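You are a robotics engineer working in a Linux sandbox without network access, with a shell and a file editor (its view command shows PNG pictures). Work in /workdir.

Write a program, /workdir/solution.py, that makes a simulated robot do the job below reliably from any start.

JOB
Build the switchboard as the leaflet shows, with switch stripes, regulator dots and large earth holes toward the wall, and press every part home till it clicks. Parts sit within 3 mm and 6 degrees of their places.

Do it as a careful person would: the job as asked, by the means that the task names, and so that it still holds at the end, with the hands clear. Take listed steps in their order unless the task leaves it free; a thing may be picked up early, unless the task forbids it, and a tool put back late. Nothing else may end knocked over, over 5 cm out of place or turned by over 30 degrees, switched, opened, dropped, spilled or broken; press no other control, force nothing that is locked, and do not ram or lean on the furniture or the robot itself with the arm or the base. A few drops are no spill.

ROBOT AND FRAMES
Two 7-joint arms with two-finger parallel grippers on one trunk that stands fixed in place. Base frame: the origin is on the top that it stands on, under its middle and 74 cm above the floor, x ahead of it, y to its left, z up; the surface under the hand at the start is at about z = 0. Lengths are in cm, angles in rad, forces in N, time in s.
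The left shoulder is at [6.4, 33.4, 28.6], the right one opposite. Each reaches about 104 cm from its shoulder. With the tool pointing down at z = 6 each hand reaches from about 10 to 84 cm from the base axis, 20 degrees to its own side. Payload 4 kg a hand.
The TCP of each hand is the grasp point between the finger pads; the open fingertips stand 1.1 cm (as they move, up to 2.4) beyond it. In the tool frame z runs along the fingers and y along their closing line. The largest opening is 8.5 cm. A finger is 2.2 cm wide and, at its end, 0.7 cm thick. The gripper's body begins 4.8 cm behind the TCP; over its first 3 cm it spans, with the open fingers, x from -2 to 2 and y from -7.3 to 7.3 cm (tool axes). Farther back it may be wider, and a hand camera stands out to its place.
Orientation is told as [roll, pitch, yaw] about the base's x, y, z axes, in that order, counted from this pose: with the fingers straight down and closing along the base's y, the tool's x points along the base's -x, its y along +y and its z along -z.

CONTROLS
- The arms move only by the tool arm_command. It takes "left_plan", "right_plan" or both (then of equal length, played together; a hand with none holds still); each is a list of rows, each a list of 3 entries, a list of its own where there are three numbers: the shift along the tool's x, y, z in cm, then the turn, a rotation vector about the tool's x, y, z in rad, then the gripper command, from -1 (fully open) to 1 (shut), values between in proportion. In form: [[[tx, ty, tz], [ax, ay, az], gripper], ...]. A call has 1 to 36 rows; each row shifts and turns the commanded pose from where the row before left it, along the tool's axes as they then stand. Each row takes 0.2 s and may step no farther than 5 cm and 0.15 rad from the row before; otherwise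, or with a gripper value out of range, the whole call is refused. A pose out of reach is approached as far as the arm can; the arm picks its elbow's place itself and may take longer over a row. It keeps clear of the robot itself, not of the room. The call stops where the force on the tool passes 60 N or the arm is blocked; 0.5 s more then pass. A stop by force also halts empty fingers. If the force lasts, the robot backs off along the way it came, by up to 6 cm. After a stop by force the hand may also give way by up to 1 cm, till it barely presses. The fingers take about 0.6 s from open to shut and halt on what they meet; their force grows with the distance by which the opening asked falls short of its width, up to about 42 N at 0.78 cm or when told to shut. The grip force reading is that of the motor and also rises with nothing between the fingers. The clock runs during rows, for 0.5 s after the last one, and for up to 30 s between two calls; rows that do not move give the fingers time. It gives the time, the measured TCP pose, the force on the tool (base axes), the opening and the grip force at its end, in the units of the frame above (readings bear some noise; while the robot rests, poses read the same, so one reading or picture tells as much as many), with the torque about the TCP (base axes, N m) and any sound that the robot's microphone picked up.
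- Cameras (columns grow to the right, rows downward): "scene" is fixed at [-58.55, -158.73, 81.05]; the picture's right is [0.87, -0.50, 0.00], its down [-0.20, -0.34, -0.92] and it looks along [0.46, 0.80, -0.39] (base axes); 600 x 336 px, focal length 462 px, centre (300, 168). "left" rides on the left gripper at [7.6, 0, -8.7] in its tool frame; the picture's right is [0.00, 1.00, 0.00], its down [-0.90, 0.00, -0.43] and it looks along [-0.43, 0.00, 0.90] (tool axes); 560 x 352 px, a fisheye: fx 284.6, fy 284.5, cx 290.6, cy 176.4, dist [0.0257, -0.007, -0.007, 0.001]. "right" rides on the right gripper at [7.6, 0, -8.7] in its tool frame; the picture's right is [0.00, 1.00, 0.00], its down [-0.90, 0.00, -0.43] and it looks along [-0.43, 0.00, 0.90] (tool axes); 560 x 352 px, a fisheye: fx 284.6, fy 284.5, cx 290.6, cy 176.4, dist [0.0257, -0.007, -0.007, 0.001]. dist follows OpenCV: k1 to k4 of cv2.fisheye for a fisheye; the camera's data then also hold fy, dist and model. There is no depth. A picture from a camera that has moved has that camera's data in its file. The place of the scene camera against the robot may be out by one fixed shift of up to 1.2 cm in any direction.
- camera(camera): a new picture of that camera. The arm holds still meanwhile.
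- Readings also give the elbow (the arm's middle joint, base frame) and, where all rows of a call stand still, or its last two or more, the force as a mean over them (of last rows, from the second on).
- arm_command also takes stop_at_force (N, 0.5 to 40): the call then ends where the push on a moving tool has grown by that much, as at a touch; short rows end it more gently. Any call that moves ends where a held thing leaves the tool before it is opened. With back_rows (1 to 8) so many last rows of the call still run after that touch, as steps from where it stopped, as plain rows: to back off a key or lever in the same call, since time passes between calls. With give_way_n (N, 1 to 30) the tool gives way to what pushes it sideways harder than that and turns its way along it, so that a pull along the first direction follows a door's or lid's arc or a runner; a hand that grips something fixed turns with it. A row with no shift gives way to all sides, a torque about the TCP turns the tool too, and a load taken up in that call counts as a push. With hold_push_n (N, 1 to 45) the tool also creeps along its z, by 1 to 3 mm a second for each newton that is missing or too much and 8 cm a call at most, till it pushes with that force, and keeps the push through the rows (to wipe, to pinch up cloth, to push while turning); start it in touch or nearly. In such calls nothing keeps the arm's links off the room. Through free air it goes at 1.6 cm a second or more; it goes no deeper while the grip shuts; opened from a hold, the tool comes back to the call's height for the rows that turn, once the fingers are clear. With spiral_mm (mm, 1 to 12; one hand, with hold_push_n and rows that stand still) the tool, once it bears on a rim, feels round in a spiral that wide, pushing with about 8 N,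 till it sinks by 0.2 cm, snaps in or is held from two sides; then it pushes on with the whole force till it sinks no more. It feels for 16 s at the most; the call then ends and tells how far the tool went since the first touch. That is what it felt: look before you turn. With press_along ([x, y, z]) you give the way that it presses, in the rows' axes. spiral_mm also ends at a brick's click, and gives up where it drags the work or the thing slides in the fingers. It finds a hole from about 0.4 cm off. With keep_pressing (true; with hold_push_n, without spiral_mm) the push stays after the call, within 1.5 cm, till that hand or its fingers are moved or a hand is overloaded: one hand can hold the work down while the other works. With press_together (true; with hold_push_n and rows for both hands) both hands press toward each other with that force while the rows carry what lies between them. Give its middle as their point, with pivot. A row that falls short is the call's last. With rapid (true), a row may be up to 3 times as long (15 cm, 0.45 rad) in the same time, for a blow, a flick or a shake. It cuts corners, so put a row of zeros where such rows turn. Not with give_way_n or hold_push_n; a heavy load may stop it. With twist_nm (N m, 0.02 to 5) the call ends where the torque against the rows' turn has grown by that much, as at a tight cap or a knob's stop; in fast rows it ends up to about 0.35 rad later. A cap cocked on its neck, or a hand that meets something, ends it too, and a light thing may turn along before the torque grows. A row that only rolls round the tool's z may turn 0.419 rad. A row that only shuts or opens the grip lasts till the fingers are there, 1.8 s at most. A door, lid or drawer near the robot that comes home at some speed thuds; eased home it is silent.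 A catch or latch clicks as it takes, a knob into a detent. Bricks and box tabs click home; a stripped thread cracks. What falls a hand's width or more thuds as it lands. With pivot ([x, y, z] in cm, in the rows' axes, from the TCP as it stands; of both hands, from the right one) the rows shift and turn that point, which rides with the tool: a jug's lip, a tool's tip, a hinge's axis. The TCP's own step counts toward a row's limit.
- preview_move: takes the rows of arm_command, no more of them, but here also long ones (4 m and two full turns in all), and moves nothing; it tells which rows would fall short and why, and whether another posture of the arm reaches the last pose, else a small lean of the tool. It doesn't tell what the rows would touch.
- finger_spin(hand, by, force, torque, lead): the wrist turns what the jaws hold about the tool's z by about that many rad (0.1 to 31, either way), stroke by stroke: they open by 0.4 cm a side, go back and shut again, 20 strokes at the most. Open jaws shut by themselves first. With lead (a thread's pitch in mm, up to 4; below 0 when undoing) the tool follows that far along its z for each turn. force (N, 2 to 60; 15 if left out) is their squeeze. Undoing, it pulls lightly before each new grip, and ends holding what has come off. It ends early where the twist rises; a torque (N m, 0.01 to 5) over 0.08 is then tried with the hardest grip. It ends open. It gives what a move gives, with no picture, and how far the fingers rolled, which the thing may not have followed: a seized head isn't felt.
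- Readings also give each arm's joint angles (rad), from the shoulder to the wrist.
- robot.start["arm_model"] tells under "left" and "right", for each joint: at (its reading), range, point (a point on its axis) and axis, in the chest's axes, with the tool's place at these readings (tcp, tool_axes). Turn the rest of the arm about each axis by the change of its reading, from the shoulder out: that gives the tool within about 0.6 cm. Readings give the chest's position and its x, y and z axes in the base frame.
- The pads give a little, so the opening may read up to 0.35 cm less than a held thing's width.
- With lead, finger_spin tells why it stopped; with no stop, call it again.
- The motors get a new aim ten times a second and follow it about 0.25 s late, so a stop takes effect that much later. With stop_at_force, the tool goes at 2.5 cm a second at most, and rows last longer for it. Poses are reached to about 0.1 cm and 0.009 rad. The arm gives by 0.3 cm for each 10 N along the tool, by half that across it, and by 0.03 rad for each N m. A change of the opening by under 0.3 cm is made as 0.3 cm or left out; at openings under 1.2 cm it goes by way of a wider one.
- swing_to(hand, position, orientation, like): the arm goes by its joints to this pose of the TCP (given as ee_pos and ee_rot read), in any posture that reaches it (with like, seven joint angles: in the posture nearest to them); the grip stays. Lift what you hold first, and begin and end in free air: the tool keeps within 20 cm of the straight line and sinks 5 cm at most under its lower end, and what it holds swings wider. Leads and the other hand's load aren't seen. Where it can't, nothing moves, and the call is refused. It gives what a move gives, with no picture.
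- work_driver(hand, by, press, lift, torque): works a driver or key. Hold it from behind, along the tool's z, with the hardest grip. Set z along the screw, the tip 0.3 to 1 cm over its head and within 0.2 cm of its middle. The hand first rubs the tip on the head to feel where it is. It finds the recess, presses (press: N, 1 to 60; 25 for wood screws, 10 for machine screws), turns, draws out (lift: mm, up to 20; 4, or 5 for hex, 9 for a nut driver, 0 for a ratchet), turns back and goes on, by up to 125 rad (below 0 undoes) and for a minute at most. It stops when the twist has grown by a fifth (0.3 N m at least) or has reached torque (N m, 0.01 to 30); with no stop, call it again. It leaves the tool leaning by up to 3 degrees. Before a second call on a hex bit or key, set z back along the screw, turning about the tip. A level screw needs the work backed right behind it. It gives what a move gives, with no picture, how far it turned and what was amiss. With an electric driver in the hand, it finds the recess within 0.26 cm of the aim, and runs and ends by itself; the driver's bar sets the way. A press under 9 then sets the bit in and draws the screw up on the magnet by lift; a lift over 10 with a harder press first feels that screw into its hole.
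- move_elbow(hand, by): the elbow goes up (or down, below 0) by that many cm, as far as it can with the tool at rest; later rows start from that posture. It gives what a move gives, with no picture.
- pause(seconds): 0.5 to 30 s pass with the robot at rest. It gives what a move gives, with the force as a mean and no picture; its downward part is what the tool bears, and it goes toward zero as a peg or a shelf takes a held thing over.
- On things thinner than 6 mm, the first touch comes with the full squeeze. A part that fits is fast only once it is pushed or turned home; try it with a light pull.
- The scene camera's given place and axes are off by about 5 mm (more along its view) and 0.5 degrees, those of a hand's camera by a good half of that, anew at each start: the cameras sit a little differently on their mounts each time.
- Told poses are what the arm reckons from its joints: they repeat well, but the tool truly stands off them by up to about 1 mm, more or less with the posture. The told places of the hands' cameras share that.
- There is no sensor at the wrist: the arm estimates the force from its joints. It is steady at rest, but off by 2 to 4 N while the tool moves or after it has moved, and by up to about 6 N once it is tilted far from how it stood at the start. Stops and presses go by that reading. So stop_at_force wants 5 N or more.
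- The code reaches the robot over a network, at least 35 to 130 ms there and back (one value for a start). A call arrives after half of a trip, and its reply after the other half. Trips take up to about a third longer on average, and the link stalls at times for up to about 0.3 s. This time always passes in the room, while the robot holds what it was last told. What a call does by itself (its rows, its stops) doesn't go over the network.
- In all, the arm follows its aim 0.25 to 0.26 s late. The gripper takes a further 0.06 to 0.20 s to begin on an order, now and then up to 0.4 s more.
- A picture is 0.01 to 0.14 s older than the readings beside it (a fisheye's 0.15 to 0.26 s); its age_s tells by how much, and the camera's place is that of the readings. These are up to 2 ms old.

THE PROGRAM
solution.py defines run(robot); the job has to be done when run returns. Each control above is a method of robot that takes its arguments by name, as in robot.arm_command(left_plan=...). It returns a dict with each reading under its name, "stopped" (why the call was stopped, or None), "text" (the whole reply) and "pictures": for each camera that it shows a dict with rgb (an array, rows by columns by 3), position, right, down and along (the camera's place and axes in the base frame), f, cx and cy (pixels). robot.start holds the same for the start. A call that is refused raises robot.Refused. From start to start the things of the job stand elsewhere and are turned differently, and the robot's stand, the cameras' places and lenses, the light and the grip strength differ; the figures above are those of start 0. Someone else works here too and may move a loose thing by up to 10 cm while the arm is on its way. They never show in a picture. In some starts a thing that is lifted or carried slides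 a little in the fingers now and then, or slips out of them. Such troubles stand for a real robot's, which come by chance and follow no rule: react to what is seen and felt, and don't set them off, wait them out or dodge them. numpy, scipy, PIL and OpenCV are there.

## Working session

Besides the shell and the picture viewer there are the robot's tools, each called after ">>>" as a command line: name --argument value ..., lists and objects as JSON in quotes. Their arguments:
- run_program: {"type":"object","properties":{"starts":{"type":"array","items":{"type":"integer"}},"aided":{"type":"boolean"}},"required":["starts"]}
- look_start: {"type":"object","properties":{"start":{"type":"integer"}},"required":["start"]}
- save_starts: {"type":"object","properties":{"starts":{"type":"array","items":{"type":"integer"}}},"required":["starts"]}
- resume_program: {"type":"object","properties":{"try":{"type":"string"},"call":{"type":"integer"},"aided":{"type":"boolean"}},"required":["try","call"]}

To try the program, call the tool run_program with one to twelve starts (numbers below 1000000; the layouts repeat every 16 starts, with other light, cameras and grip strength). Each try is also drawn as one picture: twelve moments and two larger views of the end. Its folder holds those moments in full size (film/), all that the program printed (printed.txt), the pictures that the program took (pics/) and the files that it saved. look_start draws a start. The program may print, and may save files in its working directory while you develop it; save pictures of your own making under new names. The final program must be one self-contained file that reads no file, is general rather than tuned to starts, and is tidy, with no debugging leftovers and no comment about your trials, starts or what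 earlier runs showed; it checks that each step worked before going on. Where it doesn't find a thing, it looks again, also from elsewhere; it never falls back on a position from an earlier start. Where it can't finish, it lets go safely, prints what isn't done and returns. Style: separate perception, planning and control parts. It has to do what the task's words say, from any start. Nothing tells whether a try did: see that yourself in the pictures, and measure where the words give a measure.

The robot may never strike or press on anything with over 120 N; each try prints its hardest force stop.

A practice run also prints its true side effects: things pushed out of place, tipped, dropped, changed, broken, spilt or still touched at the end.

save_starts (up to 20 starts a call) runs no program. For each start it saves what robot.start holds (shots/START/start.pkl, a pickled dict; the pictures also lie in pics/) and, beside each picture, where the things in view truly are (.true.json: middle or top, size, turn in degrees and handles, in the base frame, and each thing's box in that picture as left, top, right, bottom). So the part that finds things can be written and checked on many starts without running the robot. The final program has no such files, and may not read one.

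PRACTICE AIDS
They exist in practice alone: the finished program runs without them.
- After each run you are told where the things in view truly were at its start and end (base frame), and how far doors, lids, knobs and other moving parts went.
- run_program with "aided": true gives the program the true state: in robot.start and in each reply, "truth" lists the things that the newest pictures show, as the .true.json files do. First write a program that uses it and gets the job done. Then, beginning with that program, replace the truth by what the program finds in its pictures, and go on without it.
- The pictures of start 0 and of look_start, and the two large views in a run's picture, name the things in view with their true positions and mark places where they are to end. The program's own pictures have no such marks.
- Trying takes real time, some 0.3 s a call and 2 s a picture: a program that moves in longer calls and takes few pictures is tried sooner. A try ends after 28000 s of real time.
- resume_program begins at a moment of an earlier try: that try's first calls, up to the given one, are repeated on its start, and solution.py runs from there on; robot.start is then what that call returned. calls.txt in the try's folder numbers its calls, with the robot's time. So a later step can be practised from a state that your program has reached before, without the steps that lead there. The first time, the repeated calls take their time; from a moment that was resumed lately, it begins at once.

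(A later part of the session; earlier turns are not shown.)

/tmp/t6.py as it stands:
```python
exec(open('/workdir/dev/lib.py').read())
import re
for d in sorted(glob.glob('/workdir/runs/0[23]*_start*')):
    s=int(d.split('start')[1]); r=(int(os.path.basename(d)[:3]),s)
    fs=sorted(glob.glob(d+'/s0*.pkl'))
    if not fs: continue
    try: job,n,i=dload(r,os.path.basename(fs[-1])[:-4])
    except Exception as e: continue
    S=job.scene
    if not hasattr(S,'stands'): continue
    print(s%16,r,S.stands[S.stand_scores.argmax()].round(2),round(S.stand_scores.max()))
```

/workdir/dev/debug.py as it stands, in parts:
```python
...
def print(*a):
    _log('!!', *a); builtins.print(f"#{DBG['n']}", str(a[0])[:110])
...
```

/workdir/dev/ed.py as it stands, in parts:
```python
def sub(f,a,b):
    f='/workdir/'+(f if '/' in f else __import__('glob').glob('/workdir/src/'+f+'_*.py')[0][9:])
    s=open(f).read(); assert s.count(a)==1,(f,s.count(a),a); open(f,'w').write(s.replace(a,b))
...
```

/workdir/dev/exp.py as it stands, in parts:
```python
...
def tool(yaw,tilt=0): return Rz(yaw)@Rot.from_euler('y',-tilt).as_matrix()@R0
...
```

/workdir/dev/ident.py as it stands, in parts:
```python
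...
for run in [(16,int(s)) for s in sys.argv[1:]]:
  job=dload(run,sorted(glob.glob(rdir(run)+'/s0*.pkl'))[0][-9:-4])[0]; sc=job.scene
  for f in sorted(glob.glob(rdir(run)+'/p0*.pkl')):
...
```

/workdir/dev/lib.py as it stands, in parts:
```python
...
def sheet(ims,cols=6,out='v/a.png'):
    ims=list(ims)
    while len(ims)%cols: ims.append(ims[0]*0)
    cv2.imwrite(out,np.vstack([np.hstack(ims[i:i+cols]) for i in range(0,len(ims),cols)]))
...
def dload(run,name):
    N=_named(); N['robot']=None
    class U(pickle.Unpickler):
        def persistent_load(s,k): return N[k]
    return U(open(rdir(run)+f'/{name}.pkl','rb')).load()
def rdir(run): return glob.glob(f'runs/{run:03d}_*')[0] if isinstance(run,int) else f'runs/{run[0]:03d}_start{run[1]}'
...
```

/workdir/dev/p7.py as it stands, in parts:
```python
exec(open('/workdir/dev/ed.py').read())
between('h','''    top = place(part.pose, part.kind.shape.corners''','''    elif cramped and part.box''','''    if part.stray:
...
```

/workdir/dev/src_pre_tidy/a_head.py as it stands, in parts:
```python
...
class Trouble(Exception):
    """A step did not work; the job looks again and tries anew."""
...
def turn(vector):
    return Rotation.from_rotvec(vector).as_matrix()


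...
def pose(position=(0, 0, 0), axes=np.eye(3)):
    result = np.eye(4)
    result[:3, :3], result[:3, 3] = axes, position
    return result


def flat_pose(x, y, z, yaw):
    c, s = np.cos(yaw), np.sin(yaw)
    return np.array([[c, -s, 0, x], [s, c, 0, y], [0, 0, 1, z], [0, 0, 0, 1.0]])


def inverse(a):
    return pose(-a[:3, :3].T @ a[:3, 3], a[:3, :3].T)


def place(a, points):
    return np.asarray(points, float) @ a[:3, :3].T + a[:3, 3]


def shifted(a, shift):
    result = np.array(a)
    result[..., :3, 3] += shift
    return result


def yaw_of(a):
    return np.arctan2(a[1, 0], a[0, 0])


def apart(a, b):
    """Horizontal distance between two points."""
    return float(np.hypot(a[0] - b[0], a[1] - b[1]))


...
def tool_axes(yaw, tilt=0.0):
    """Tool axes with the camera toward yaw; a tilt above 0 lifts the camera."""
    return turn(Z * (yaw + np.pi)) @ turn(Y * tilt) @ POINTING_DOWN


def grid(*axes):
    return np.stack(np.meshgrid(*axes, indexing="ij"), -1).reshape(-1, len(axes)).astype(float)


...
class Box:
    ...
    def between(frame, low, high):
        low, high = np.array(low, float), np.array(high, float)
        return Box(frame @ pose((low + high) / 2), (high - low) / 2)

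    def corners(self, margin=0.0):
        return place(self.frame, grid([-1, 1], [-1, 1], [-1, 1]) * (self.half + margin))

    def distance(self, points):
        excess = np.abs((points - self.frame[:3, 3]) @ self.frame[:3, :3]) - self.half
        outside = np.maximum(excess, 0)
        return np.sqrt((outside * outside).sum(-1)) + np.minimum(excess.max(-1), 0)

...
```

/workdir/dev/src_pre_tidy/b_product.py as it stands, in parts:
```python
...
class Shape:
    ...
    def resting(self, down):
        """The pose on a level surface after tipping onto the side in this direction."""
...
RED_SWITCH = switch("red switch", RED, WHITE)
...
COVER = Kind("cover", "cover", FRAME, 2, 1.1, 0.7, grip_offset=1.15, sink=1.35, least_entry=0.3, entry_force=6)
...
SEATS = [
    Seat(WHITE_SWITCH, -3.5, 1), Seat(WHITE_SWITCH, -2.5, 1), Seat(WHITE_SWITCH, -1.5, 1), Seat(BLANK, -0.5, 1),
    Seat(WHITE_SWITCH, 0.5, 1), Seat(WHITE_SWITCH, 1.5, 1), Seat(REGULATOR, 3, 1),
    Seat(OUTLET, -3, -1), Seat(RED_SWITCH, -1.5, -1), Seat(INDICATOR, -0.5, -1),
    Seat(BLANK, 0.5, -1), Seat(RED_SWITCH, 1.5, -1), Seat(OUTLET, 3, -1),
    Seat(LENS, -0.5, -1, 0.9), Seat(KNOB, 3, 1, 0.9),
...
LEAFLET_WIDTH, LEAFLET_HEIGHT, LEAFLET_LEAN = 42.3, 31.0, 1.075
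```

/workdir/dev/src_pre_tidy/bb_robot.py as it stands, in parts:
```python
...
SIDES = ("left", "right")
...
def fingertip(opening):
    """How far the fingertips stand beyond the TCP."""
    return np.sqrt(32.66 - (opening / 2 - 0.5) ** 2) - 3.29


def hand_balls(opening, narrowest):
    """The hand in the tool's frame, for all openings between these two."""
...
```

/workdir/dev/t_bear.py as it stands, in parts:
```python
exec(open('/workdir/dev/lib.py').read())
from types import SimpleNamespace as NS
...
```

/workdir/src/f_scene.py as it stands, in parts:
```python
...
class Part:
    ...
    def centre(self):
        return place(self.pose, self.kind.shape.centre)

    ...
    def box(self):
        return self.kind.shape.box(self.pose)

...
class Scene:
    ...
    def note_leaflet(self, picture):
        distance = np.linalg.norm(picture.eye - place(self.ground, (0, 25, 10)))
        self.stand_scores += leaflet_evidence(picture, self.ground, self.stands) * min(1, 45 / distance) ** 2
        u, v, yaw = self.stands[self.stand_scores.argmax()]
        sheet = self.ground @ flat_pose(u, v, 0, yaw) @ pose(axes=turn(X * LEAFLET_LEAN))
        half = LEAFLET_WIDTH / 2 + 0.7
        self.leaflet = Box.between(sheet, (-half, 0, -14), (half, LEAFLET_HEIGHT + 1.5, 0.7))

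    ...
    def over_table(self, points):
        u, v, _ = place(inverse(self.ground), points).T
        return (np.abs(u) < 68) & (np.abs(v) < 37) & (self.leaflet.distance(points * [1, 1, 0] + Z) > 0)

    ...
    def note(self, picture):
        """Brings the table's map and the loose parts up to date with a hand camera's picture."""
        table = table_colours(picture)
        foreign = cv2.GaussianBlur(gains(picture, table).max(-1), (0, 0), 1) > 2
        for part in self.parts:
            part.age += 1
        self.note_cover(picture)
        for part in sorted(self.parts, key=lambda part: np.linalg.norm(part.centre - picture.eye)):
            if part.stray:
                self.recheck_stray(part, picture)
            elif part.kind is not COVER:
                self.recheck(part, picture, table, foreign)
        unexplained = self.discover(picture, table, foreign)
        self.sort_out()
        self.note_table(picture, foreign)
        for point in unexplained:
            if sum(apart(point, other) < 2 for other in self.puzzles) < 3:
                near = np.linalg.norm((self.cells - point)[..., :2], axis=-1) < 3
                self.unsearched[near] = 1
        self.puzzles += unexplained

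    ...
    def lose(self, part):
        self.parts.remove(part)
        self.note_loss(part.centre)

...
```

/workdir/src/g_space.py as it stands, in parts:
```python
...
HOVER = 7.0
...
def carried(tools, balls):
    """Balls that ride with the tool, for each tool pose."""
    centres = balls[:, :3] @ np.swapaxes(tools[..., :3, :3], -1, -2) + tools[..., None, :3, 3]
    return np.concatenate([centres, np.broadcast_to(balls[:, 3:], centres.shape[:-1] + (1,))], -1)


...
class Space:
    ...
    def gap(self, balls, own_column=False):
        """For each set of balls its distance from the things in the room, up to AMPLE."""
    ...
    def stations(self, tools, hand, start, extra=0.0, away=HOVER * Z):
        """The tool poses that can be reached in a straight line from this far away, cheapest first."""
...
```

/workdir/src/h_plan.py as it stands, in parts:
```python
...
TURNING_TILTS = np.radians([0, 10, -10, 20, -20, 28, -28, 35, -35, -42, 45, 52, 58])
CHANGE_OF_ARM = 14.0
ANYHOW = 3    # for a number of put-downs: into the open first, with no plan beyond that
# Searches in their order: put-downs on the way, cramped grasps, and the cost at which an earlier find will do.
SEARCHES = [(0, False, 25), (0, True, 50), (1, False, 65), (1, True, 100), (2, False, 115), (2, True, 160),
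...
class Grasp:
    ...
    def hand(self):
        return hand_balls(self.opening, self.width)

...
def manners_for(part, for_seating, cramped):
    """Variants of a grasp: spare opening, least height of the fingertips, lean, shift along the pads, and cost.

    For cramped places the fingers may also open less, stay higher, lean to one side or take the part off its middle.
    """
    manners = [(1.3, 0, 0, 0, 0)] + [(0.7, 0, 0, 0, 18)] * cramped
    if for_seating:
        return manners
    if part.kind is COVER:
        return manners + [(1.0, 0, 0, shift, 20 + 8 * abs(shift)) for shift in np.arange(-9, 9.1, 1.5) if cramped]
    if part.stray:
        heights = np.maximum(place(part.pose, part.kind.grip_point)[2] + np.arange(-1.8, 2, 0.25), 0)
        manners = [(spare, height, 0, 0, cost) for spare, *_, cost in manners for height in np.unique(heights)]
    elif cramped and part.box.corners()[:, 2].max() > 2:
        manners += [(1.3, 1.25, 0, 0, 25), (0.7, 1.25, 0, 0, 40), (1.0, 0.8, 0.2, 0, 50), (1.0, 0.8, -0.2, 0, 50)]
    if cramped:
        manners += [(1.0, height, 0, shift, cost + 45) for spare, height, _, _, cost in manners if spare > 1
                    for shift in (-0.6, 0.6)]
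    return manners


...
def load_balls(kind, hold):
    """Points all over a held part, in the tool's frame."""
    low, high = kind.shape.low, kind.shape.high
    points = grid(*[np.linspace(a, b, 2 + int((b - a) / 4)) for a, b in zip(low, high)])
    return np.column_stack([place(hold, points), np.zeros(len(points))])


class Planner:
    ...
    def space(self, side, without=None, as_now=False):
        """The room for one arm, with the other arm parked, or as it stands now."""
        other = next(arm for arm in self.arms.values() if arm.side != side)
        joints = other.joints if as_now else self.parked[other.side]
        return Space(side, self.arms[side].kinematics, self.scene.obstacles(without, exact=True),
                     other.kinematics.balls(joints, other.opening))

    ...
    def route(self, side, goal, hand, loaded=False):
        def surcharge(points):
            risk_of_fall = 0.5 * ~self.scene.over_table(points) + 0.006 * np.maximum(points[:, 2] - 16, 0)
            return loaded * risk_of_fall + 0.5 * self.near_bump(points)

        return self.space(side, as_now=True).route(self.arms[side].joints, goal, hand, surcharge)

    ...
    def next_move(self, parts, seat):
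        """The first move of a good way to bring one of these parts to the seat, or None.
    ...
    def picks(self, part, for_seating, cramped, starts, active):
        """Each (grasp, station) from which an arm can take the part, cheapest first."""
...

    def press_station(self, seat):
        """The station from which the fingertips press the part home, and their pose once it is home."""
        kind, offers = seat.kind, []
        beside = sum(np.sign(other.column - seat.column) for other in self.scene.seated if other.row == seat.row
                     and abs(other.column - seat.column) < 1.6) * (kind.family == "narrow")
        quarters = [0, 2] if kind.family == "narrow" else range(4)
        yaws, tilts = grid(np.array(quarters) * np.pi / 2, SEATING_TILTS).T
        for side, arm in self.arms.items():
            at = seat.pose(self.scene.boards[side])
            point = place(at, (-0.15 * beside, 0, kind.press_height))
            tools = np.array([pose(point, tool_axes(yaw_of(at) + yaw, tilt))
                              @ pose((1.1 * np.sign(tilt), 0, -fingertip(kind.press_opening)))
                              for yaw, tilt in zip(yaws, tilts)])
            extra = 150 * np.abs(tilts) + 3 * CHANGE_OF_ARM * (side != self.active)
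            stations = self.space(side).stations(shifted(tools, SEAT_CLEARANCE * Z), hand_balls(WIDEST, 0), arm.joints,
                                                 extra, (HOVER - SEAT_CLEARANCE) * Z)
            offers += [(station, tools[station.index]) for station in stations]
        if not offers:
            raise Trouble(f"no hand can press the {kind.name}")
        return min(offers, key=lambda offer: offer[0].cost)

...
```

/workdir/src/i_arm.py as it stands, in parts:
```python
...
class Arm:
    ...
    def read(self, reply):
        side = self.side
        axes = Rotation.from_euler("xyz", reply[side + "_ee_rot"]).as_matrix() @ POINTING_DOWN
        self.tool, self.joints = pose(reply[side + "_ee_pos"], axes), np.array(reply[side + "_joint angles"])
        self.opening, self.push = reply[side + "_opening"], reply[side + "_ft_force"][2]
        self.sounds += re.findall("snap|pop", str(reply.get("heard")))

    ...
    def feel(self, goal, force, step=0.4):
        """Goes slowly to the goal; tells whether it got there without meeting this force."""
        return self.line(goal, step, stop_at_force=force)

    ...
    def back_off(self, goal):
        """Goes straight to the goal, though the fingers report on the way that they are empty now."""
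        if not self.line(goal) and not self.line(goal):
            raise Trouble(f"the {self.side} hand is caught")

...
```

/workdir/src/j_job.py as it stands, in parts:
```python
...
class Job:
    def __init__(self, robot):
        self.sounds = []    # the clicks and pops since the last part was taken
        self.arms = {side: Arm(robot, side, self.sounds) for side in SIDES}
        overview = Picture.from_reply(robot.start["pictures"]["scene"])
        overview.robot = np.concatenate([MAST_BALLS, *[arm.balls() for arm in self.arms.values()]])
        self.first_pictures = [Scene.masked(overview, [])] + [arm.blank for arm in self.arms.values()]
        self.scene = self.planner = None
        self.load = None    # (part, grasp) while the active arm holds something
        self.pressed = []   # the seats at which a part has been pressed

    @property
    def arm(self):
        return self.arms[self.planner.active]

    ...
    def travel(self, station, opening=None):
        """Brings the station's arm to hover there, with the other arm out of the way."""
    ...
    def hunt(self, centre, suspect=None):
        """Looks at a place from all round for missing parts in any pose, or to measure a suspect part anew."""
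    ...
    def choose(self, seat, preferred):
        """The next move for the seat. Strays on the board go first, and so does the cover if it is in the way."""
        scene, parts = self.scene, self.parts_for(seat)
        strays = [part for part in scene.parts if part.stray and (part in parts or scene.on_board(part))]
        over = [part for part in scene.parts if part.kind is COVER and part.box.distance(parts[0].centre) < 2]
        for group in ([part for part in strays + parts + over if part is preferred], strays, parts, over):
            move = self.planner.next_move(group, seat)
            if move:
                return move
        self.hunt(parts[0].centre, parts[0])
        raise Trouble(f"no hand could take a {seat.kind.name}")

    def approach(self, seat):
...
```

```bash
cd /workdir; cat > /tmp/t5.py <<'E'
exec(open('/workdir/dev/lib.py').read())
r=(35,85)
job,n,i=dload(r,'s0649'); S=job.scene; G=inverse(S.ground)
p=[p for p in S.parts if p.kind is RED_SWITCH][0]
print(p.centre,p.pose.round(2),p.distance,p.age)
starts={s:a.joints for s,a in job.arms.items()}
L0=S.leaflet
for du in (0,-.5,-1,-1.5,-2,-3):
    S.leaflet=replace(L0,frame=shifted(L0.frame,S.ground[:3,:3]@[du,0,0]))
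    P=job.planner.picks(p,False,True,starts,'left'); t=time.time()
    m=job.planner.next_move([p],SEATS[11])
    print(du,len(P),m and round(m.cost),[(round(np.degrees(np.arctan2(st.tool[2,0],-st.tool[2,2]))),round(np.degrees(np.arcsin(st.tool[2,1]))),round(st.cost)) for g,st in P[:5]],round(time.time()-t,1))
S.leaflet=L0
P=job.planner.picks(p,False,True,starts,'left')
for g,st in P[:2]:
    B=carried(st.tool,g.hand()); d=L0.distance(B[:,:3])-B[:,3]; k=np.argsort(d)[:3]; print(g.hand()[k].round(1),d[k].round(2))
    B=carried(st.hover,g.hand()); d=L0.distance(B[:,:3])-B[:,3]; k=np.argsort(d)[:3]; print(' hover',g.hand()[k].round(1),d[k].round(2))
E
python /tmp/t5.py; python - <<'E'
exec(open('/workdir/dev/lib.py').read())
ims=[cv2.imread(f'runs/034_start85/pics/{n}_left.png') for n in (682,686,690,'086')]
sheet(ims,2)
E
```

```text
[87.33 25.43  1.05] [[-0.07 -0.22  0.97 85.68]
 [ 0.02 -0.98 -0.22 25.8 ]
 [ 1.    0.    0.07  0.93]
 [ 0.    0.    0.    1.  ]] 22.80480055081824 39
0 8 170 [(28, 11, 70), (-28, -11, 77), (35, 11, 85), (28, 11, 86), (20, 11, 89)] 0.8
-0.5 4 187 [(28, 11, 86), (20, 11, 92), (-28, -11, 93), (-20, -11, 98)] 0.9
-1 2 203 [(20, 11, 108), (-20, -11, 114)] 0.6
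-1.5 0 None [] 0.4
-2 0 None [] 0.4
-3 0 None [] 0.4
[[ 0.   5.4 -7.5  2.2]
 [ 0.   4.8 -5.4  2.1]
 [ 0.   4.  -3.3  2.1]] [0.84 1.62 2.46]
 hover [[ 0.   5.4 -7.5  2.2]
 [ 0.   4.8 -5.4  2.1]
 [ 0.   4.  -3.3  2.1]] [0.84 1.62 2.46]
[[ 0.  -5.4 -7.5  2.2]
 [ 0.  -4.8 -5.4  2.1]
 [ 8.1  0.  -9.9  2.4]] [0.84 1.62 2.43]
 hover [[ 0.  -5.4 -7.5  2.2]
 [ 0.  -4.8 -5.4  2.1]
 [ 0.  -4.  -3.3  2.1]] [0.84 1.62 2.46]
```

View /workdir/v/a.png

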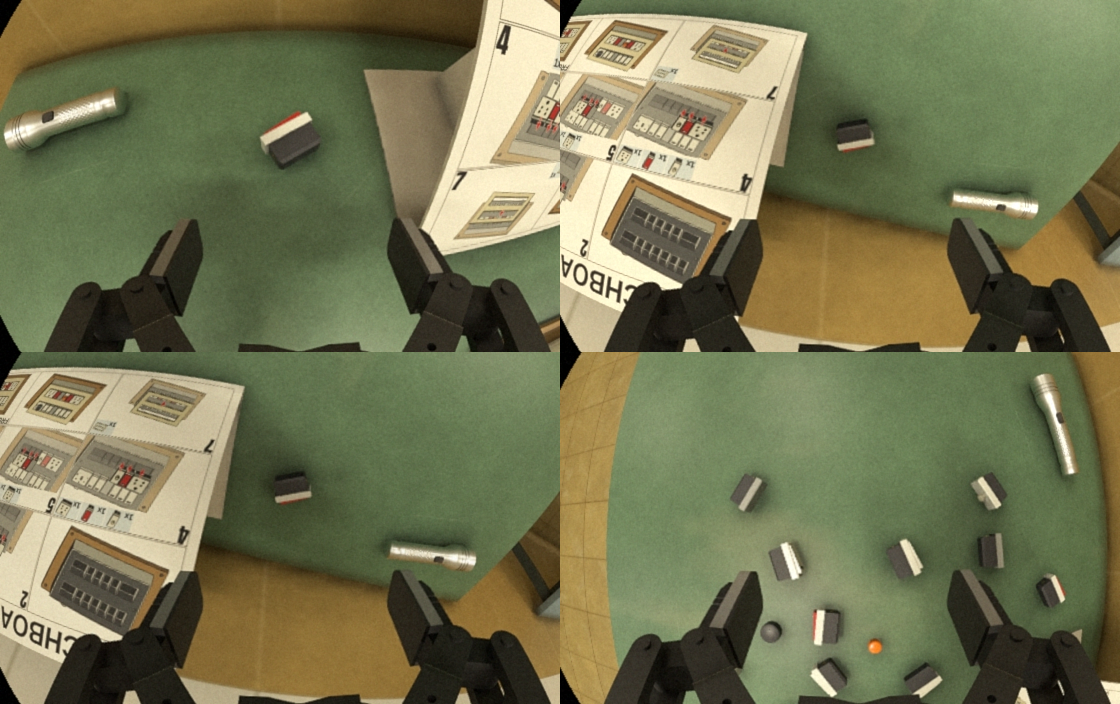

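```bash
cd /workdir; cat dev/offline.sh; cat dev/t_plan*.py 2>/dev/null | head -70; ls dev | tr '\n' ' '; cat dev/build.py; grep -n "def settled" -A14 src/*.py | cut -d- -f3-; grep -n "def locate_stray" -A40 src/ee_stray.py
```

```text
cd /workdir; (timeout 550 python dev/t6.py 0 1 2 3 4 5 6 7 > /tmp/a.txt 2>&1 &  timeout 550 python dev/t6.py 8 9 10 11 12 13 14 15 > /tmp/b.txt 2>&1; wait); cat /tmp/a.txt /tmp/b.txt | python -c "
import sys,re
for l in sys.stdin:
    if '{' not in l: print(l.rstrip()); continue
    h,t=l.split('}'); w=t.split(); print(h+'}',len(w),'moves',sum(a[0]!=b[0] for a,b in zip(w,w[1:])),'switches',*[x for x in w if not re.match(r'.*(>S0|>T)',x) or re.match(r'.*\((1[3-9]\d|[2-9]\d\d)',x)])
"
base.py boards.pkl boards2.pkl build.py conf.py conf2.py crop.py crops.py debug.py ed.py exp.py holds.py ident.py leaflets.pkl lg.sh lib.py measure_board.py mont.py mount0.pkl mv.py offline.sh p1.py p2.py p3.py p4.py p5.py p6.py p7.py pole.py pole2.py ref3.pkl seehold.py solution_019.py solution_022.py solution_025.py solution_034.py src_019 src_pre_tidy stats.npy stats.py sw.py sx.py t1.py t10.py t11.py t2.py t20.py t21.py t22.py t23.py t24.py t3.py t30.py t31.py t32.py t33.py t34.py t35.py t4.py t5.py t6.py t7.py t8.py t9.py t_bear.py t_find.py x_bear.py x_cross.py x_cross2.py x_drop.py import sys,glob
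src=''.join(open(f).read() for f in sorted(glob.glob('/workdir/src/*.py'),key=lambda f:f.split('/')[-1].split('_')[0]))
a=dict(x.split('=') for x in sys.argv[1:] if '=' in x)
if 'final' not in sys.argv: src+=open('/workdir/dev/debug.py').read()+f"\nRESUME={a.get('resume','')!r}; STOP={a.get('stop',16)}\n"+(open(a['extra']).read() if 'extra' in a else '')
compile(src,'s','exec'); open('/workdir/solution.py','w').write(src); print(len(src.splitlines()),'lines')
src/e_sight.py:95:def settled(kind, rough):
    """The resting pose of this kind that is nearest to a rough pose, or None."""
    rest = max(kind.rests, key=lambda candidate: candidate[2, :3] @ rough[2, :3])
    if rest[2, :3] @ rough[2, :3] < 0.94:
        return None
    at = flat_pose(0, 0, 0, yaw_of(rough @ inverse(rest))) @ rest
    return shifted(at, (place(rough, Z * 1.5) - place(at, Z * 1.5)) * [1, 1, 0])


def rough_poses(picture, table, point):
    """The best few guesses at what lies at this point, as (kind, pose). One kind stands for all of its size."""
    near = Neighbourhood(picture, table, point, 6.0, 5)
    manners = [(kind, rest) for kind in (WHITE_SWITCH, OUTLET) for rest in kind.rests]
    manners += [(kind, rest) for kind in (LENS, KNOB) for rest in kind.rests[:3]]
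    manners += [(kind, rest) for kind in (INDICATOR, REGULATOR) for rest in kind.rests[6:]]
82:def locate_stray(pictures, things, solid, kind, centre):
83-    """The pose of a part of this kind that lies anyhow on or among the known things, and its merit; else None.
84-
85-    solid(points) tells where the part cannot be.
86-    """
87-    shape, surface, fits = kind.shape, kind.shape.surface(4000), []
88-    views = [picture.close_up(centre, 24, 8) for picture in pictures]
89-    view_gains = [gains_over(view, things) for view in views]
90-    freedom = np.repeat([0.15, 0.2 / shape.radius], 3)
91-
92-    def fitted(start):
93-        at = refine(close, shape, start, np.eye(3), freedom, (4, 3, 2, 1.5))
94-        gain = evidence.scores(shape, surface, place(at, shape.centre)[None], at[None, :3, :3])[0]
95-        fit = np.sort([agreement(view, shape, at) for view in close])[len(close) // 3:].mean()
96-        return at, fit, 4 * gain / (len(surface[0]) * surface[2])
97-
98-    def merit(fit):
99-        return fit[1] ** 2 * fit[2]
100-
101-    for point in Evidence(views, view_gains, solid, centre, 20, 0.5).peaks(shape, 6 if shape.smooth else 3):
102-        evidence = Evidence(views, view_gains, solid, point, 1.5 * shape.radius + 1, 0.12 + 0.025 * shape.radius)
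103-        close = [picture.close_up(point, shape.radius + 3) for picture in pictures]
104-        best = max(map(fitted, evidence.likely_poses(kind, point) + evidence.likely_poses(kind, point)), key=merit)
105-        for change in itertools.islice(itertools.cycle(kind.lookalikes()), 60 if best[2] > 0.3 else 0):
106-            jolt = pose(shape.centre) @ nudge(np.random.normal(0, 3 * freedom) * np.random.rand()) @ pose(-shape.centre)
107-            best = max(best, fitted(best[0] @ change @ jolt), key=merit)
108-        fits.append((socket_at_foot(close, kind, best[0]), *best[1:]))
109-        if merit(best) > 0.6:
110-            break
111-    at, fit, _ = best = max(fits, key=merit)
112-    return (at, merit(best)) if merit(best) > LEAST_MERIT and fit > shape.least_fit else None
```

```bash
cd /workdir; cat dev/t6.py; cat dev/ed.py; python - <<'E'
exec(open('/workdir/dev/ed.py').read())
sub('h','''    if part.stray:
        heights = np.maximum(''','''    foot, *_, top = np.sort(part.box.corners()[:, 2])
    if part.stray:
        heights = np.maximum(''')
sub('h','''    elif cramped and part.box.corners()[:, 2].max() > 2:
        manners += [(1.3, 1.25, 0, 0, 25), (0.7, 1.25, 0, 0, 40), (1.0, 0.8, 0.2, 0, 50), (1.0, 0.8, -0.2, 0, 50)]
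    if cramped:
        manners += [(1.0, height, 0, shift, cost + 45) for spare, height, _, _, cost in manners if spare > 1
                    for shift in (-0.6, 0.6)]
''','''    elif cramped and top > 2:
        manners += [(1.3, 1.25, 0, 0, 25), (0.7, 1.25, 0, 0, 40)]
    if cramped:
        manners += [(1.0, height, 0, shift, cost + 45) for spare, height, _, _, cost in manners if spare > 1
                    for shift in (-0.6, 0.6)]
    if cramped and top - foot > 2:
        manners += [(1.0, max(foot, 0) + 0.5 + 1.5 * abs(lean), lean, 0, 1250 * lean ** 2)
                    for lean in (-0.28, -0.2, 0.2, 0.28)]
''')
sub('f','half = LEAFLET_WIDTH / 2 + 0.7','half = LEAFLET_WIDTH / 2 + 0.5')
E
sed -i 's/^S.leaflet=L0.*//' /tmp/t5.py; cat >> /tmp/t5.py <<'E'
p.stray=True
for du in (0,-.5,-1,-1.5,-2,-3):
    S.leaflet=replace(L0,frame=shifted(L0.frame,S.ground[:3,:3]@[du,0,0])); t=time.time()
    m=job.planner.next_move([p],SEATS[11]); print('stray',du,m and round(m.cost),round(time.time()-t,1))
E
python /tmp/t5.py
```

```text
exec(open('/workdir/dev/lib.py').read())
from types import SimpleNamespace as NS
LEAF=pickle.load(open('dev/leaflets.pkl','rb'))
boards=pickle.load(open('dev/boards2.pkl','rb'))
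def world(s):
    d=pickle.load(open(f'shots/{s}/start.pkl','rb'))
    arms={c:NS(side=c,kinematics=Kinematics(d['arm_model'][c],np.array(d['chest position'])),joints=np.array(d[c+'_joint angles']),opening=8.5) for c in SIDES}
    S=Scene(boards[s]); S.boards={c:S.board for c in SIDES}; S.leaflet=Box(*LEAF[s])
    S.bare[:]=(np.abs(S.u)<74)[:,None]&(S.v>-42)&(S.v<42); S.place_wall()
    for t in truth_of(s):
        if 'cover' in t['name']:
            P=flat_pose(*t['centre'][:2],1.6,np.radians(t['yaw'])); S.parts.append(Part(COVER,P)); S.battens=Box.between(flat_pose(*P[:2,3],0,yaw_of(P)),(-9.5,-8.8,0),(9.5,8.8,BATTEN))
        else: S.parts.append(Part(*true_pose(t)))
        S.bare[S.parts[-1].box.distance(S.cells+Z)<.5]=False
    S.clutter=[Box.between(S.ground,(-68,28,0),(-48,36,5)),Box.between(S.ground,(53,26,0),(61,34,5))]
    return S,arms
def go(pl,side,q,hand,loaded=False):
    global last; sp=pl.space(side,as_now=True); a=pl.arms[side]; last=(side,a.joints,q,sp.clearance(np.array([a.joints,q]),hand),a.kinematics.forward(np.array([a.joints,q]))[2][:,:3,3],loaded)
    t=time.time(); r=pl.route(side,q,hand,loaded); arm=pl.arms[side]; T=0
    for x in r: T+=swing_time(arm.joints,x); arm.joints=x
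    stat['route']+=time.time()-t; stat['swing']+=T; stat['n']+=len(r); return len(r)
def tilt_of(T): return round(np.degrees(np.arctan2(T[2,0],-T[2,2])))
if __name__=='__main__':
  for s in map(int,sys.argv[1:]):
    S,arms=world(s); pl=Planner(S,arms); stat=dict(plan=0,route=0,swing=0,n=0); log=[]
    try:
      go(pl,'right',pl.parked['right'],hand_balls(8.5,8.5)); pl.active='left'
      for seat in SEATS:
        for k in range(5):
            t=time.time(); c=[p for p in S.parts if p.kind is seat.kind]; c.sort(key=lambda p:(p.pose[2,2]<.9,apart(p.centre,S.board[:3,3])))
            m=pl.next_move(c,seat); p=m.part if m else c[0]
            stat['plan']+=time.time()-t
            if not m: log.append(f'!!{seat.kind.name}@{p.centre.round()}'); S.parts.remove(p); break
            side=m.pick.side
            if side!=pl.active: go(pl,pl.active,pl.parked[pl.active],hand_balls(8.5,0)); pl.active=side
            n=go(pl,side,m.pick.joints,m.grasp.hand()); S.parts.remove(p)
            n2=go(pl,side,m.goal.station.joints,np.r_[m.grasp.hand(),load_balls(p.kind,m.grasp.hold)],True)
            log.append(f"{side[0]}{p.kind.name[:3]}{tilt_of(m.pick.tool)}>{'S' if m.goal.seating else 'T'}{tilt_of(m.goal.station.tool)}({m.cost:.0f})")
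            if m.goal.seating: S.seated.append(seat); break
            p.pose=m.goal.target; S.parts.append(p)
    except Trouble as e: log.append('TROUBLE '+str(e)); pickle.dump(last,open('/tmp/last.pkl','wb')); print(last)
    print(s,{k:round(float(v)) for k,v in stat.items()},' '.join(log),flush=True)
def sub(f,a,b):
    f='/workdir/'+(f if '/' in f else __import__('glob').glob('/workdir/src/'+f+'_*.py')[0][9:])
    s=open(f).read(); assert s.count(a)==1,(f,s.count(a),a); open(f,'w').write(s.replace(a,b))
def between(f,a,b,new):
    f='/workdir/'+(f if '/' in f else __import__('glob').glob('/workdir/src/'+f+'_*.py')[0][9:])
    s=open(f).read(); assert s.count(a)==1,(f,s.count(a),a); i=s.index(a); j=s.index(b,i+len(a)) if b else len(s); open(f,'w').write(s[:i]+new+s[j:])
[87.33 25.43  1.05] [[-0.07 -0.22  0.97 85.68]
 [ 0.02 -0.98 -0.22 25.8 ]
 [ 1.    0.    0.07  0.93]
 [ 0.    0.    0.    1.  ]] 22.80480055081824 39
0 17 170 [(28, 11, 70), (-28, -11, 77), (35, 11, 85), (28, 11, 86), (20, 11, 89)] 0.8
-0.5 12 187 [(28, 11, 86), (20, 11, 92), (-28, -11, 93), (-20, -11, 98), (28, 16, 116)] 0.8
-1 6 203 [(20, 11, 108), (-20, -11, 114), (28, 16, 131), (-28, -16, 138), (28, 16, 140)] 0.6
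-1.5 0 None [] 0.5
-2 0 None [] 0.5
-3 0 None [] 0.5
stray 0 255 1.0
stray -0.5 256 1.0
stray -1 265 1.0
stray -1.5 281 1.0
stray -2 None 1.0
stray -3 None 0.9
```

```bash
cd /workdir; cat > dev/t_margin.py <<'E'
exec(open('/workdir/dev/lib.py').read())
def tilt_of(T): return round(np.degrees(np.arctan2(T[2,0],-T[2,2])))
grow=float(sys.argv[1]); seed=int(sys.argv[2])
for L in map(int,sys.argv[3:]):
    r=(21,48+L) if L<4 else (22,48+L)
    f=sorted(glob.glob(rdir(r)+'/s0*.pkl'))[0]; job,n,i=dload(r,os.path.basename(f)[:-4]); S=job.scene; pl=job.planner; pl.bumps=np.zeros((0,3))
    rng=np.random.default_rng(seed*100+L); np.random.seed(seed)
    S.leaflet=replace(S.leaflet,half=S.leaflet.half+[grow-.2,grow,grow]); S.clutter=[replace(b,half=b.half+[grow,grow,0]) for b in S.clutter]
    S.wall=Box.between(S.ground,(-300,39,-50),(300,139,250))
    for p in S.parts:
        if p.kind is not COVER:
            c=p.centre; p.pose=pose(c+np.r_[rng.normal(0,.2,2),0])@flat_pose(0,0,0,rng.normal(0,.04))@pose(-c)@p.pose
    log=[]; t0=time.time(); moves=0
    def go(side,q,hand,loaded=False):
        pl.arms[side].joints=pl.route(side,q,hand,loaded)[-1]
    try:
      for seat in SEATS:
        for k in range(5):
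            c=[p for p in S.parts if p.kind is seat.kind]; c.sort(key=lambda p:(p.pose[2,2]<.9,apart(p.centre,S.board[:3,3])))
            if not c: log.append('unknown '+seat.kind.name); S.seated.append(seat); break
            m=pl.next_move(c,seat); p=m.part if m else c[0]
            if not m: log.append(f'!!{seat.kind.name}@{p.centre.round()}'); S.parts.remove(p); S.seated.append(seat); break
            side=m.pick.side; moves+=1
            if side!=pl.active: go(pl.active,pl.parked[pl.active],hand_balls(8.5,0)); pl.active=side
            go(side,m.pick.joints,m.grasp.hand()); S.parts.remove(p)
            go(side,m.goal.station.joints,np.r_[m.grasp.hand(),load_balls(p.kind,m.grasp.hold)],True)
            if m.grasp.cost>30: log.append(f"{side[0]} {p.kind.name}@{p.centre[:2].round()} t{tilt_of(m.pick.tool)} l{np.degrees(np.arcsin(m.pick.tool[2,1])):.0f}>{'S' if m.goal.seating else 'T'}({m.grasp.cost:.0f}/{m.cost:.0f})")
            if m.goal.seating: pl.press_station(seat); S.seated.append(seat); break
            p.pose=m.goal.target; S.parts.append(p)
        else: log.append('LOOP '+seat.kind.name)
    except Trouble as e: log.append('TROUBLE '+str(e))
    print(L,moves,round(time.time()-t0),'s',' | '.join(log),flush=True)
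E
export OMP_NUM_THREADS=1; (timeout 560 python dev/t_margin.py 1.0 1 0 1 2 3 4 5 6 7 > /tmp/a.txt 2>&1 & timeout 560 python dev/t_margin.py 1.0 1 8 9 10 11 12 13 14 15 > /tmp/b.txt 2>&1; wait); cat /tmp/a.txt /tmp/b.txt
```

```text
0 30 14 s r white switch@[25. 14.] t-28 l-11>T(53/110)
1 31 25 s 
2 29 13 s r indicator@[20. 26.] t10 l0>S(58/68)
3 32 18 s 
4 27 8 s unknown outlet
5 30 9 s l white switch@[64. 56.] t-28 l-11>T(53/112) | l red switch@[88. 25.] t28 l16>T(101/231)
6 32 15 s 
7 29 16 s 
8 30 19 s 
9 27 13 s 
10 31 17 s r white switch@[ 58. -46.] t-10 l0>S(58/74) | r regulator@[ 42. -23.] t-10 l0>S(58/79) | r blank@[ 71. -63.] t-28 l11>T(53/114) | r red switch@[ 55. -74.] t-28 l-11>T(53/108) | r lens@[ 38. -55.] t45 l0>T(50/109) | r regulator grip@[ 54. -56.] t10 l0>S(58/71) | l cover@[ 15. -20.] t-10 l0>S(58/108)
11 29 14 s r red switch@[ 51. -11.] t-28 l-16>T(101/173)
12 30 16 s 
13 30 11 s r white switch@[ 31. -28.] t-28 l-11>T(53/131)
14 29 15 s 
15 28 11 s 
```

```bash
cd /workdir; export OMP_NUM_THREADS=1; A="0 1 2 3 4 5 6 7 8 9 10 11 12 13 14 15"; (timeout 570 sh -c "python dev/t_margin.py 0.7 2 $A; python dev/t_margin.py 0.7 4 $A" > /tmp/a.txt 2>&1 & timeout 570 sh -c "python dev/t_margin.py 1.6 3 $A; python dev/t_margin.py 0.3 5 $A" > /tmp/b.txt 2>&1; wait); cat /tmp/a.txt /tmp/b.txt | grep -E '!!|TROUBLE|LOOP|Error|l-?16' | cut -c1-330; wc -l /tmp/a.txt /tmp/b.txt
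```

```text
11 30 17 s r red switch@[ 51. -11.] t-28 l-16>T(101/173)
5 27 10 s l white switch@[65. 55.] t-28 l-11>T(53/115) | !!red switch@[87. 25.  1.]
11 30 18 s r red switch@[ 51. -11.] t-28 l-16>T(101/172)
5 28 10 s !!red switch@[87. 25.  1.]
11 30 18 s r red switch@[ 51. -11.] t-28 l-16>T(101/173)
  32 /tmp/a.txt
  32 /tmp/b.txt
  64 total
```

```bash
cd /workdir; sed -n 1,135p src/a_head.py; sed -n '/^class Part/,/^class Scene/p' src/f_scene.py
```

```text
"""Builds the modular switchboard with two arms and their hand cameras.

Sections: geometry, the product, perception, planning, control, the job.
Lengths are in cm, angles in rad, forces in N. A pose is a 4 x 4 matrix.
"""
import itertools
import re
import warnings
from dataclasses import dataclass, field, replace

import cv2
import numpy as np
from scipy import ndimage
from scipy.optimize import linear_sum_assignment
from scipy.sparse.csgraph import dijkstra
from scipy.spatial import ConvexHull
from scipy.spatial.distance import cdist
from scipy.spatial.transform import Rotation

# ======================================================================================
# Geometry
# ======================================================================================

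X, Y, Z = np.eye(3)
POINTING_DOWN = np.diag([-1.0, 1.0, -1.0])


class Trouble(Exception):
    """A step did not work; the job looks again and tries anew."""


class DeadEnd(Exception):
    """Trying again would not help."""


def unit(v):
    return v / np.maximum(np.linalg.norm(v, axis=-1, keepdims=True), 1e-9)


def turn(vector):
    return Rotation.from_rotvec(vector).as_matrix()


def turn_vector(matrix):
    return Rotation.from_matrix(matrix).as_rotvec()


def turn_between(first, second):
    """The least turn from one direction to another."""
    axis = np.cross(unit(first), unit(second))
    return turn(unit(axis) * np.arctan2(np.linalg.norm(axis), unit(first) @ unit(second)))


def pose(position=(0, 0, 0), axes=np.eye(3)):
    result = np.eye(4)
    result[:3, :3], result[:3, 3] = axes, position
    return result


def flat_pose(x, y, z, yaw):
    c, s = np.cos(yaw), np.sin(yaw)
    return np.array([[c, -s, 0, x], [s, c, 0, y], [0, 0, 1, z], [0, 0, 0, 1.0]])


def inverse(a):
    return pose(-a[:3, :3].T @ a[:3, 3], a[:3, :3].T)


def place(a, points):
    return np.asarray(points, float) @ a[:3, :3].T + a[:3, 3]


def shifted(a, shift):
    result = np.array(a)
    result[..., :3, 3] += shift
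    return result


def yaw_of(a):
    return np.arctan2(a[1, 0], a[0, 0])


def apart(a, b):
    """Horizontal distance between two points."""
    return float(np.hypot(a[0] - b[0], a[1] - b[1]))


def pose_gap(a, b):
    return np.linalg.norm(a[:3, 3] - b[:3, 3]), np.linalg.norm(turn_vector(a[:3, :3].T @ b[:3, :3]))


def tool_axes(yaw, tilt=0.0):
    """Tool axes with the camera toward yaw; a tilt above 0 lifts the camera."""
    return turn(Z * (yaw + np.pi)) @ turn(Y * tilt) @ POINTING_DOWN


def grid(*axes):
    return np.stack(np.meshgrid(*axes, indexing="ij"), -1).reshape(-1, len(axes)).astype(float)


@dataclass
class Box:
    frame: np.ndarray
    half: np.ndarray

    @staticmethod
    def between(frame, low, high):
        low, high = np.array(low, float), np.array(high, float)
        return Box(frame @ pose((low + high) / 2), (high - low) / 2)

    def corners(self, margin=0.0):
        return place(self.frame, grid([-1, 1], [-1, 1], [-1, 1]) * (self.half + margin))

    def distance(self, points):
        excess = np.abs((points - self.frame[:3, 3]) @ self.frame[:3, :3]) - self.half
        outside = np.maximum(excess, 0)
        return np.sqrt((outside * outside).sum(-1)) + np.minimum(excess.max(-1), 0)

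    def hides(self, points, eye):
        """Whether the box lies between each point and the eye."""
        start, line = (points - self.frame[:3, 3]) @ self.frame[:3, :3], (eye - points) @ self.frame[:3, :3] + 1e-9
        middle, half = -start / line, np.abs(self.half / line)
        return np.maximum((middle - half).max(-1), 0) < np.minimum((middle + half).min(-1), 1)


def line_distance(points, start, end):
    line, offset = end - start, points - start
    share = np.clip((offset * line).sum(-1) / (line * line).sum(-1), 0, 1)
    return np.linalg.norm(offset - share[..., None] * line, axis=-1)


def balls_along(start, end, count, radius):
    """Balls as rows of x, y, z and radius."""
    centres = np.linspace(start, end, count, axis=-2)
    return np.concatenate([centres, np.full(centres.shape[:-1] + (1,), radius)], -1)
class Part:
    """A loose part as it is believed to be."""
    kind: Kind
    pose: np.ndarray
    doubts: dict = field(default_factory=dict)
    poses: dict = field(default_factory=dict)
    distance: float = np.inf
    age: int = 99         # pictures taken since it was last measured from close by
    misses: int = 0       # close views in a row that did not bear it out
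    stray: bool = False   # it lies on or against something, in any pose
    failed: list = field(default_factory=list)   # tool poses at which taking it went wrong
    identity: object = field(default_factory=object)

    @staticmethod
    def seen_as(sighting):
        if sighting is None:
            return None
        part = Part(None, None)
        part.update(sighting)
        return part

    @property
    def centre(self):
        return place(self.pose, self.kind.shape.centre)

    @property
    def box(self):
        return self.kind.shape.box(self.pose)

    @property
    def upright(self):
        return self.pose[2, 2] > 0.97

    def update(self, sighting):
        weight = min(1.0, (20 / sighting.distance) ** 2)
        self.doubts = {kind: 0.4 * self.doubts.get(kind, 0) + weight * doubt for kind, doubt in sighting.doubts.items()}
        self.poses, self.distance, self.misses = sighting.poses, sighting.distance, 0
        self.age = 0 if sighting.distance < 35 else 99
        self.become(min(self.doubts, key=self.doubts.get))

    def become(self, kind):
        self.kind, self.pose = kind, self.poses.get(kind, self.pose)

    def doubt(self, kind):
        """How unlikely it is of this kind. The looks count less while its face is not up."""
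        return (self.doubts.get(kind, 1e4) - min(self.doubts.values())) * (1 if self.upright else 0.25)


class Scene:
```

```bash
cd /workdir; python - <<'E'
exec(open('/workdir/dev/ed.py').read())
sub('h','''CHANGE_OF_ARM = 14.0
''','''CHANGE_OF_ARM = 14.0
NUDGE = 4.0
''')
sub('h','''    def press_station(self, seat):''','''    def nudge_station(self, part):
        """The station for sliding a part to where it can be taken, or None; its hover is over the stroke's start."""
        starts, offers = {side: arm.joints for side, arm in self.arms.items()}, []
        headings, hand, corners = np.arange(12) * np.pi / 6, hand_balls(0, 0), part.box.corners()
        yaws, tilts, rolls = grid(headings, [0.1, 0.4, 0.7], headings[::3]).T
        tips = np.array([pose(0.9 * Z, tool_axes(yaw, tilt) @ turn(Z * roll)) @ pose(-fingertip(0) * Z)
                         for yaw, tilt, roll in zip(yaws, tilts, rolls)])
        for way in [flat_pose(0, 0, 0, heading)[:3, 0] for heading in headings if corners[:, 2].min() < 0.5]:
            there = replace(part, pose=shifted(part.pose, NUDGE * way), failed=[])
            room = self.space(self.active, part).gap(load_balls(part.kind, there.pose))
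            picks = room > 1 and self.scene.over_table(there.centre) and self.picks(there, False, True, starts, None)
            rear = part.centre * [1, 1, 0] + ((corners - part.centre) @ way).min() * way
            for side, run_up in itertools.product(SIDES if picks else [], (2.0, 3.2)):
                firsts, stroke = shifted(tips, rear - run_up * way), (run_up - 1 + NUDGE) * way
                extra = np.full(len(tips), np.inf)
                for first in self.space(side).stations(firsts, hand, starts[side], 20 * tilts):
                    extra[first.index] = first.cost + picks[0][1].cost
                offers += self.space(side, part).stations(shifted(firsts, stroke), hand, starts[side], extra,
                                                          HOVER * Z - stroke)
        return min(offers, key=lambda station: station.cost, default=None)

    def press_station(self, seat):''')
sub('j','''        self.pressed = []   # the seats at which a part has been pressed
''','''        self.pressed = []   # the seats at which a part has been pressed
        self.awkward = []   # the places at which no hand could take a part
''')
sub('j','''        self.hunt(parts[0].centre, parts[0])
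        raise Trouble(f"no hand could take a {seat.kind.name}")
''','''        self.make_handy(parts[0])
        raise Trouble(f"no hand could take a {seat.kind.name}")

    def make_handy(self, part):
        """Measures anew a part that cannot be taken; if that has not helped, slides it aside with the fingertips."""
        station = any(apart(part.centre, point) < 2 for point in self.awkward) and self.planner.nudge_station(part)
        self.awkward.append(part.centre)
        if not station:
            self.hunt(part.centre, part)
            return
        self.travel(station, 0)
        self.scene.lose(part)
        if self.arm.feel(shifted(station.hover, -HOVER * Z), 10, 0.6):
            self.arm.feel(station.tool, 10, 0.6)
        self.arm.back_off(station.hover)
''')
E
cat > /tmp/t8.py <<'E'
exec(open('/workdir/dev/lib.py').read())
job,n,i=dload((35,85),'s0649'); S=job.scene; G=inverse(S.ground); pl=job.planner
p=[p for p in S.parts if p.kind is RED_SWITCH][0]; L0=S.leaflet
def show(tag):
    t=time.time(); m=pl.next_move([p],SEATS[11]); t1=time.time(); st=pl.nudge_station(p)
    print(tag,'move',m and round(m.cost),'nudge',st and (st.side,round(st.cost),(G[:3,:3]@(st.tool-st.hover)[:3,3]).round(1),(G[:3,:3]@-st.tool[:3,2]).round(2)),round(t1-t,1),round(time.time()-t1,1))
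for du in (0,-1.5,-2.5,-3.5,-4.5):
    S.leaflet=replace(L0,frame=shifted(L0.frame,S.ground[:3,:3]@[du,0,0])); show(du)
S.leaflet=L0; p0=p.pose
for u,v,yaw in [(0,16.5,0),(0,16.5,.8),(0,16.5,1.57),(-10,12.9,.5),(-17,0,0),(-17,0,.8),(-17,0,1.57),(0,-13,.7),(25,30,0),(24,25,.8)]:
    p.pose=S.ground@flat_pose(u,v,0,yaw)@RED_SWITCH.shape.resting(X); p.stray=True; show((u,v,yaw,place(G,p.centre).round(1).tolist()))
E
python /tmp/t8.py
```

```text
0 move 170 nudge ('left', 65, array([-4.3,  4.4, -7. ]), array([-0.17, -0.62,  0.76])) 0.9 2.5
-1.5 move None nudge ('left', 100, array([-3.5,  3.6, -7. ]), array([-0.17, -0.62,  0.76])) 0.6 1.7
-2.5 move None nudge ('left', 146, array([-3.5,  3.6, -7. ]), array([-0.17, -0.62,  0.76])) 0.6 1.8
-3.5 move None nudge None 0.5 1.2
-4.5 move None nudge None 0.5 1.1
(0, 16.5, 0, [0.0, 16.5, 1.1]) move 103 nudge ('left', 47, array([-6. , -1.5, -7. ]), array([-0.03, -0.1 ,  1.  ])) 1.8 1.7
(0, 16.5, 0.8, [0.0, 16.5, 1.1]) move 106 nudge ('left', 48, array([-6. , -1.5, -7. ]), array([-0.03, -0.1 ,  1.  ])) 1.5 1.6
(0, 16.5, 1.57, [0.0, 16.5, 1.1]) move 118 nudge ('left', 46, array([-6. , -1.5, -7. ]), array([-0.03, -0.1 ,  1.  ])) 1.5 2.3
(-10, 12.9, 0.5, [-10.0, 12.9, 1.1]) move 158 nudge None 1.7 0.0
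(-17, 0, 0, [-17.0, 0.0, 1.1]) move 113 nudge ('left', 86, array([-1.2,  4.8, -7. ]), array([-0.38,  0.1 ,  0.92])) 1.4 3.3
(-17, 0, 0.8, [-17.0, 0.0, 1.1]) move 134 nudge None 1.4 1.3
(-17, 0, 1.57, [-17.0, 0.0, 1.1]) move 94 nudge ('left', 77, array([-1.2,  4.8, -7. ]), array([-0.1 ,  0.03,  1.  ])) 1.8 3.4
(0, -13, 0.7, [0.0, -13.0, 1.1]) move 140 nudge None 1.7 2.8
(25, 30, 0, [25.0, 30.0, 1.1]) move 51 nudge ('left', 55, array([ 1.5, -6. , -7. ]), array([ 0.62, -0.17,  0.76])) 0.6 3.5
(24, 25, 0.8, [24.0, 25.0, 1.1]) move None nudge None 1.5 2.4
```

```bash
cd /workdir; python - <<'E'
exec(open('/workdir/dev/ed.py').read())
sub('h','''NUDGE = 4.0
''','''NUDGES = (4.0, 9.0)
''')
between('h','    def nudge_station(self, part):','    def press_station','''    def nudge_station(self, part):
        """The station for sliding a part to where it can be taken, or None; its hover is over the stroke's start."""
        starts, offers = {side: arm.joints for side, arm in self.arms.items()}, []
        hand, corners, around = hand_balls(0, 0), part.box.corners(), self.space(self.active, part)
        headings = yaw_of(self.scene.board) + np.arange(12) * np.pi / 6
        yaws, tilts, rolls = grid(headings, [0.1, 0.4, 0.7], np.arange(4) * np.pi / 2).T
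        tips = np.array([pose(0.9 * Z, tool_axes(yaw, tilt) @ turn(Z * roll)) @ pose(-fingertip(0) * Z)
                         for yaw, tilt, roll in zip(yaws, tilts, rolls)])
        for heading, length in grid(headings, NUDGES if corners[:, 2].min() < 0.5 else []):
            way = flat_pose(0, 0, 0, heading)[:3, 0]
            there = replace(part, pose=shifted(part.pose, length * way), failed=[])
            gaps = around.gap(load_balls(part.kind, part.pose) + np.linspace(0, length, 5)[:, None, None] * [*way, 0])
            free = gaps.min() > min(gaps[0], 1) - 0.5 and self.scene.over_table(there.centre)
            picks = free and self.picks(there, False, True, starts, None)
            rear = part.centre * [1, 1, 0] + ((corners - part.centre) @ way).min() * way
            for side, run_up in itertools.product(SIDES if picks else [], (2.0, 3.2)):
                firsts, stroke = shifted(tips, rear - run_up * way), (run_up - 1 + length) * way
                extra = np.full(len(tips), np.inf)
                for first in self.space(side).stations(firsts, hand, starts[side], 20 * tilts):
                    extra[first.index] = first.cost + picks[0][1].cost + 5 * length
                offers += self.space(side, part).stations(shifted(firsts, stroke), hand, starts[side], extra,
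                                                          HOVER * Z - stroke)
        return min(offers, key=lambda station: station.cost, default=None)

''')
E
python /tmp/t8.py
```

```text
0 move 170 nudge ('left', 79, array([-4.3,  2.5, -7. ]), array([-0.  , -0.64,  0.76])) 0.9 3.7
-1.5 move None nudge ('left', 111, array([-4.3,  2.5, -7. ]), array([-0.  , -0.64,  0.76])) 0.5 2.8
-2.5 move None nudge None 0.5 2.5
-3.5 move None nudge None 0.4 2.2
-4.5 move None nudge None 0.4 2.1
(0, 16.5, 0, [0.0, 16.5, 1.1]) move 103 nudge ('left', 67, array([-6.2,  0. , -7. ]), array([-0. , -0.1,  1. ])) 1.6 4.4
(0, 16.5, 0.8, [0.0, 16.5, 1.1]) move 106 nudge ('left', 67, array([ 6.2, -0. , -7. ]), array([-0. , -0.1,  1. ])) 1.4 7.3
(0, 16.5, 1.57, [0.0, 16.5, 1.1]) move 118 nudge ('left', 82, array([ 6.2, -0. , -7. ]), array([-0. , -0.1,  1. ])) 1.4 5.1
(-10, 12.9, 0.5, [-10.0, 12.9, 1.1]) move 158 nudge ('left', 75, array([-6.2,  0. , -7. ]), array([0. , 0.1, 1. ])) 1.6 9.0
(-17, 0, 0, [-17.0, 0.0, 1.1]) move 113 nudge ('left', 89, array([ 0. ,  6.2, -7. ]), array([ 0.1, -0. ,  1. ])) 1.4 8.1
(-17, 0, 0.8, [-17.0, 0.0, 1.1]) move 134 nudge ('left', 109, array([ 0. ,  6.2, -7. ]), array([ 0.1, -0. ,  1. ])) 1.3 9.3
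(-17, 0, 1.57, [-17.0, 0.0, 1.1]) move 94 nudge ('left', 68, array([ 0. ,  6.2, -7. ]), array([ 0.1, -0. ,  1. ])) 1.5 9.9
(0, -13, 0.7, [0.0, -13.0, 1.1]) move 140 nudge ('left', 102, array([ 6.2, -0. , -7. ]), array([0. , 0.1, 1. ])) 1.7 10.7
(25, 30, 0, [25.0, 30.0, 1.1]) move 51 nudge ('left', 77, array([-0. , -6.2, -7. ]), array([ 0.56, -0.33,  0.76])) 0.5 7.0
(24, 25, 0.8, [24.0, 25.0, 1.1]) move None nudge ('left', 84, array([-0. , -6.2, -7. ]), array([ 0.39, -0.  ,  0.92])) 1.5 9.4
```

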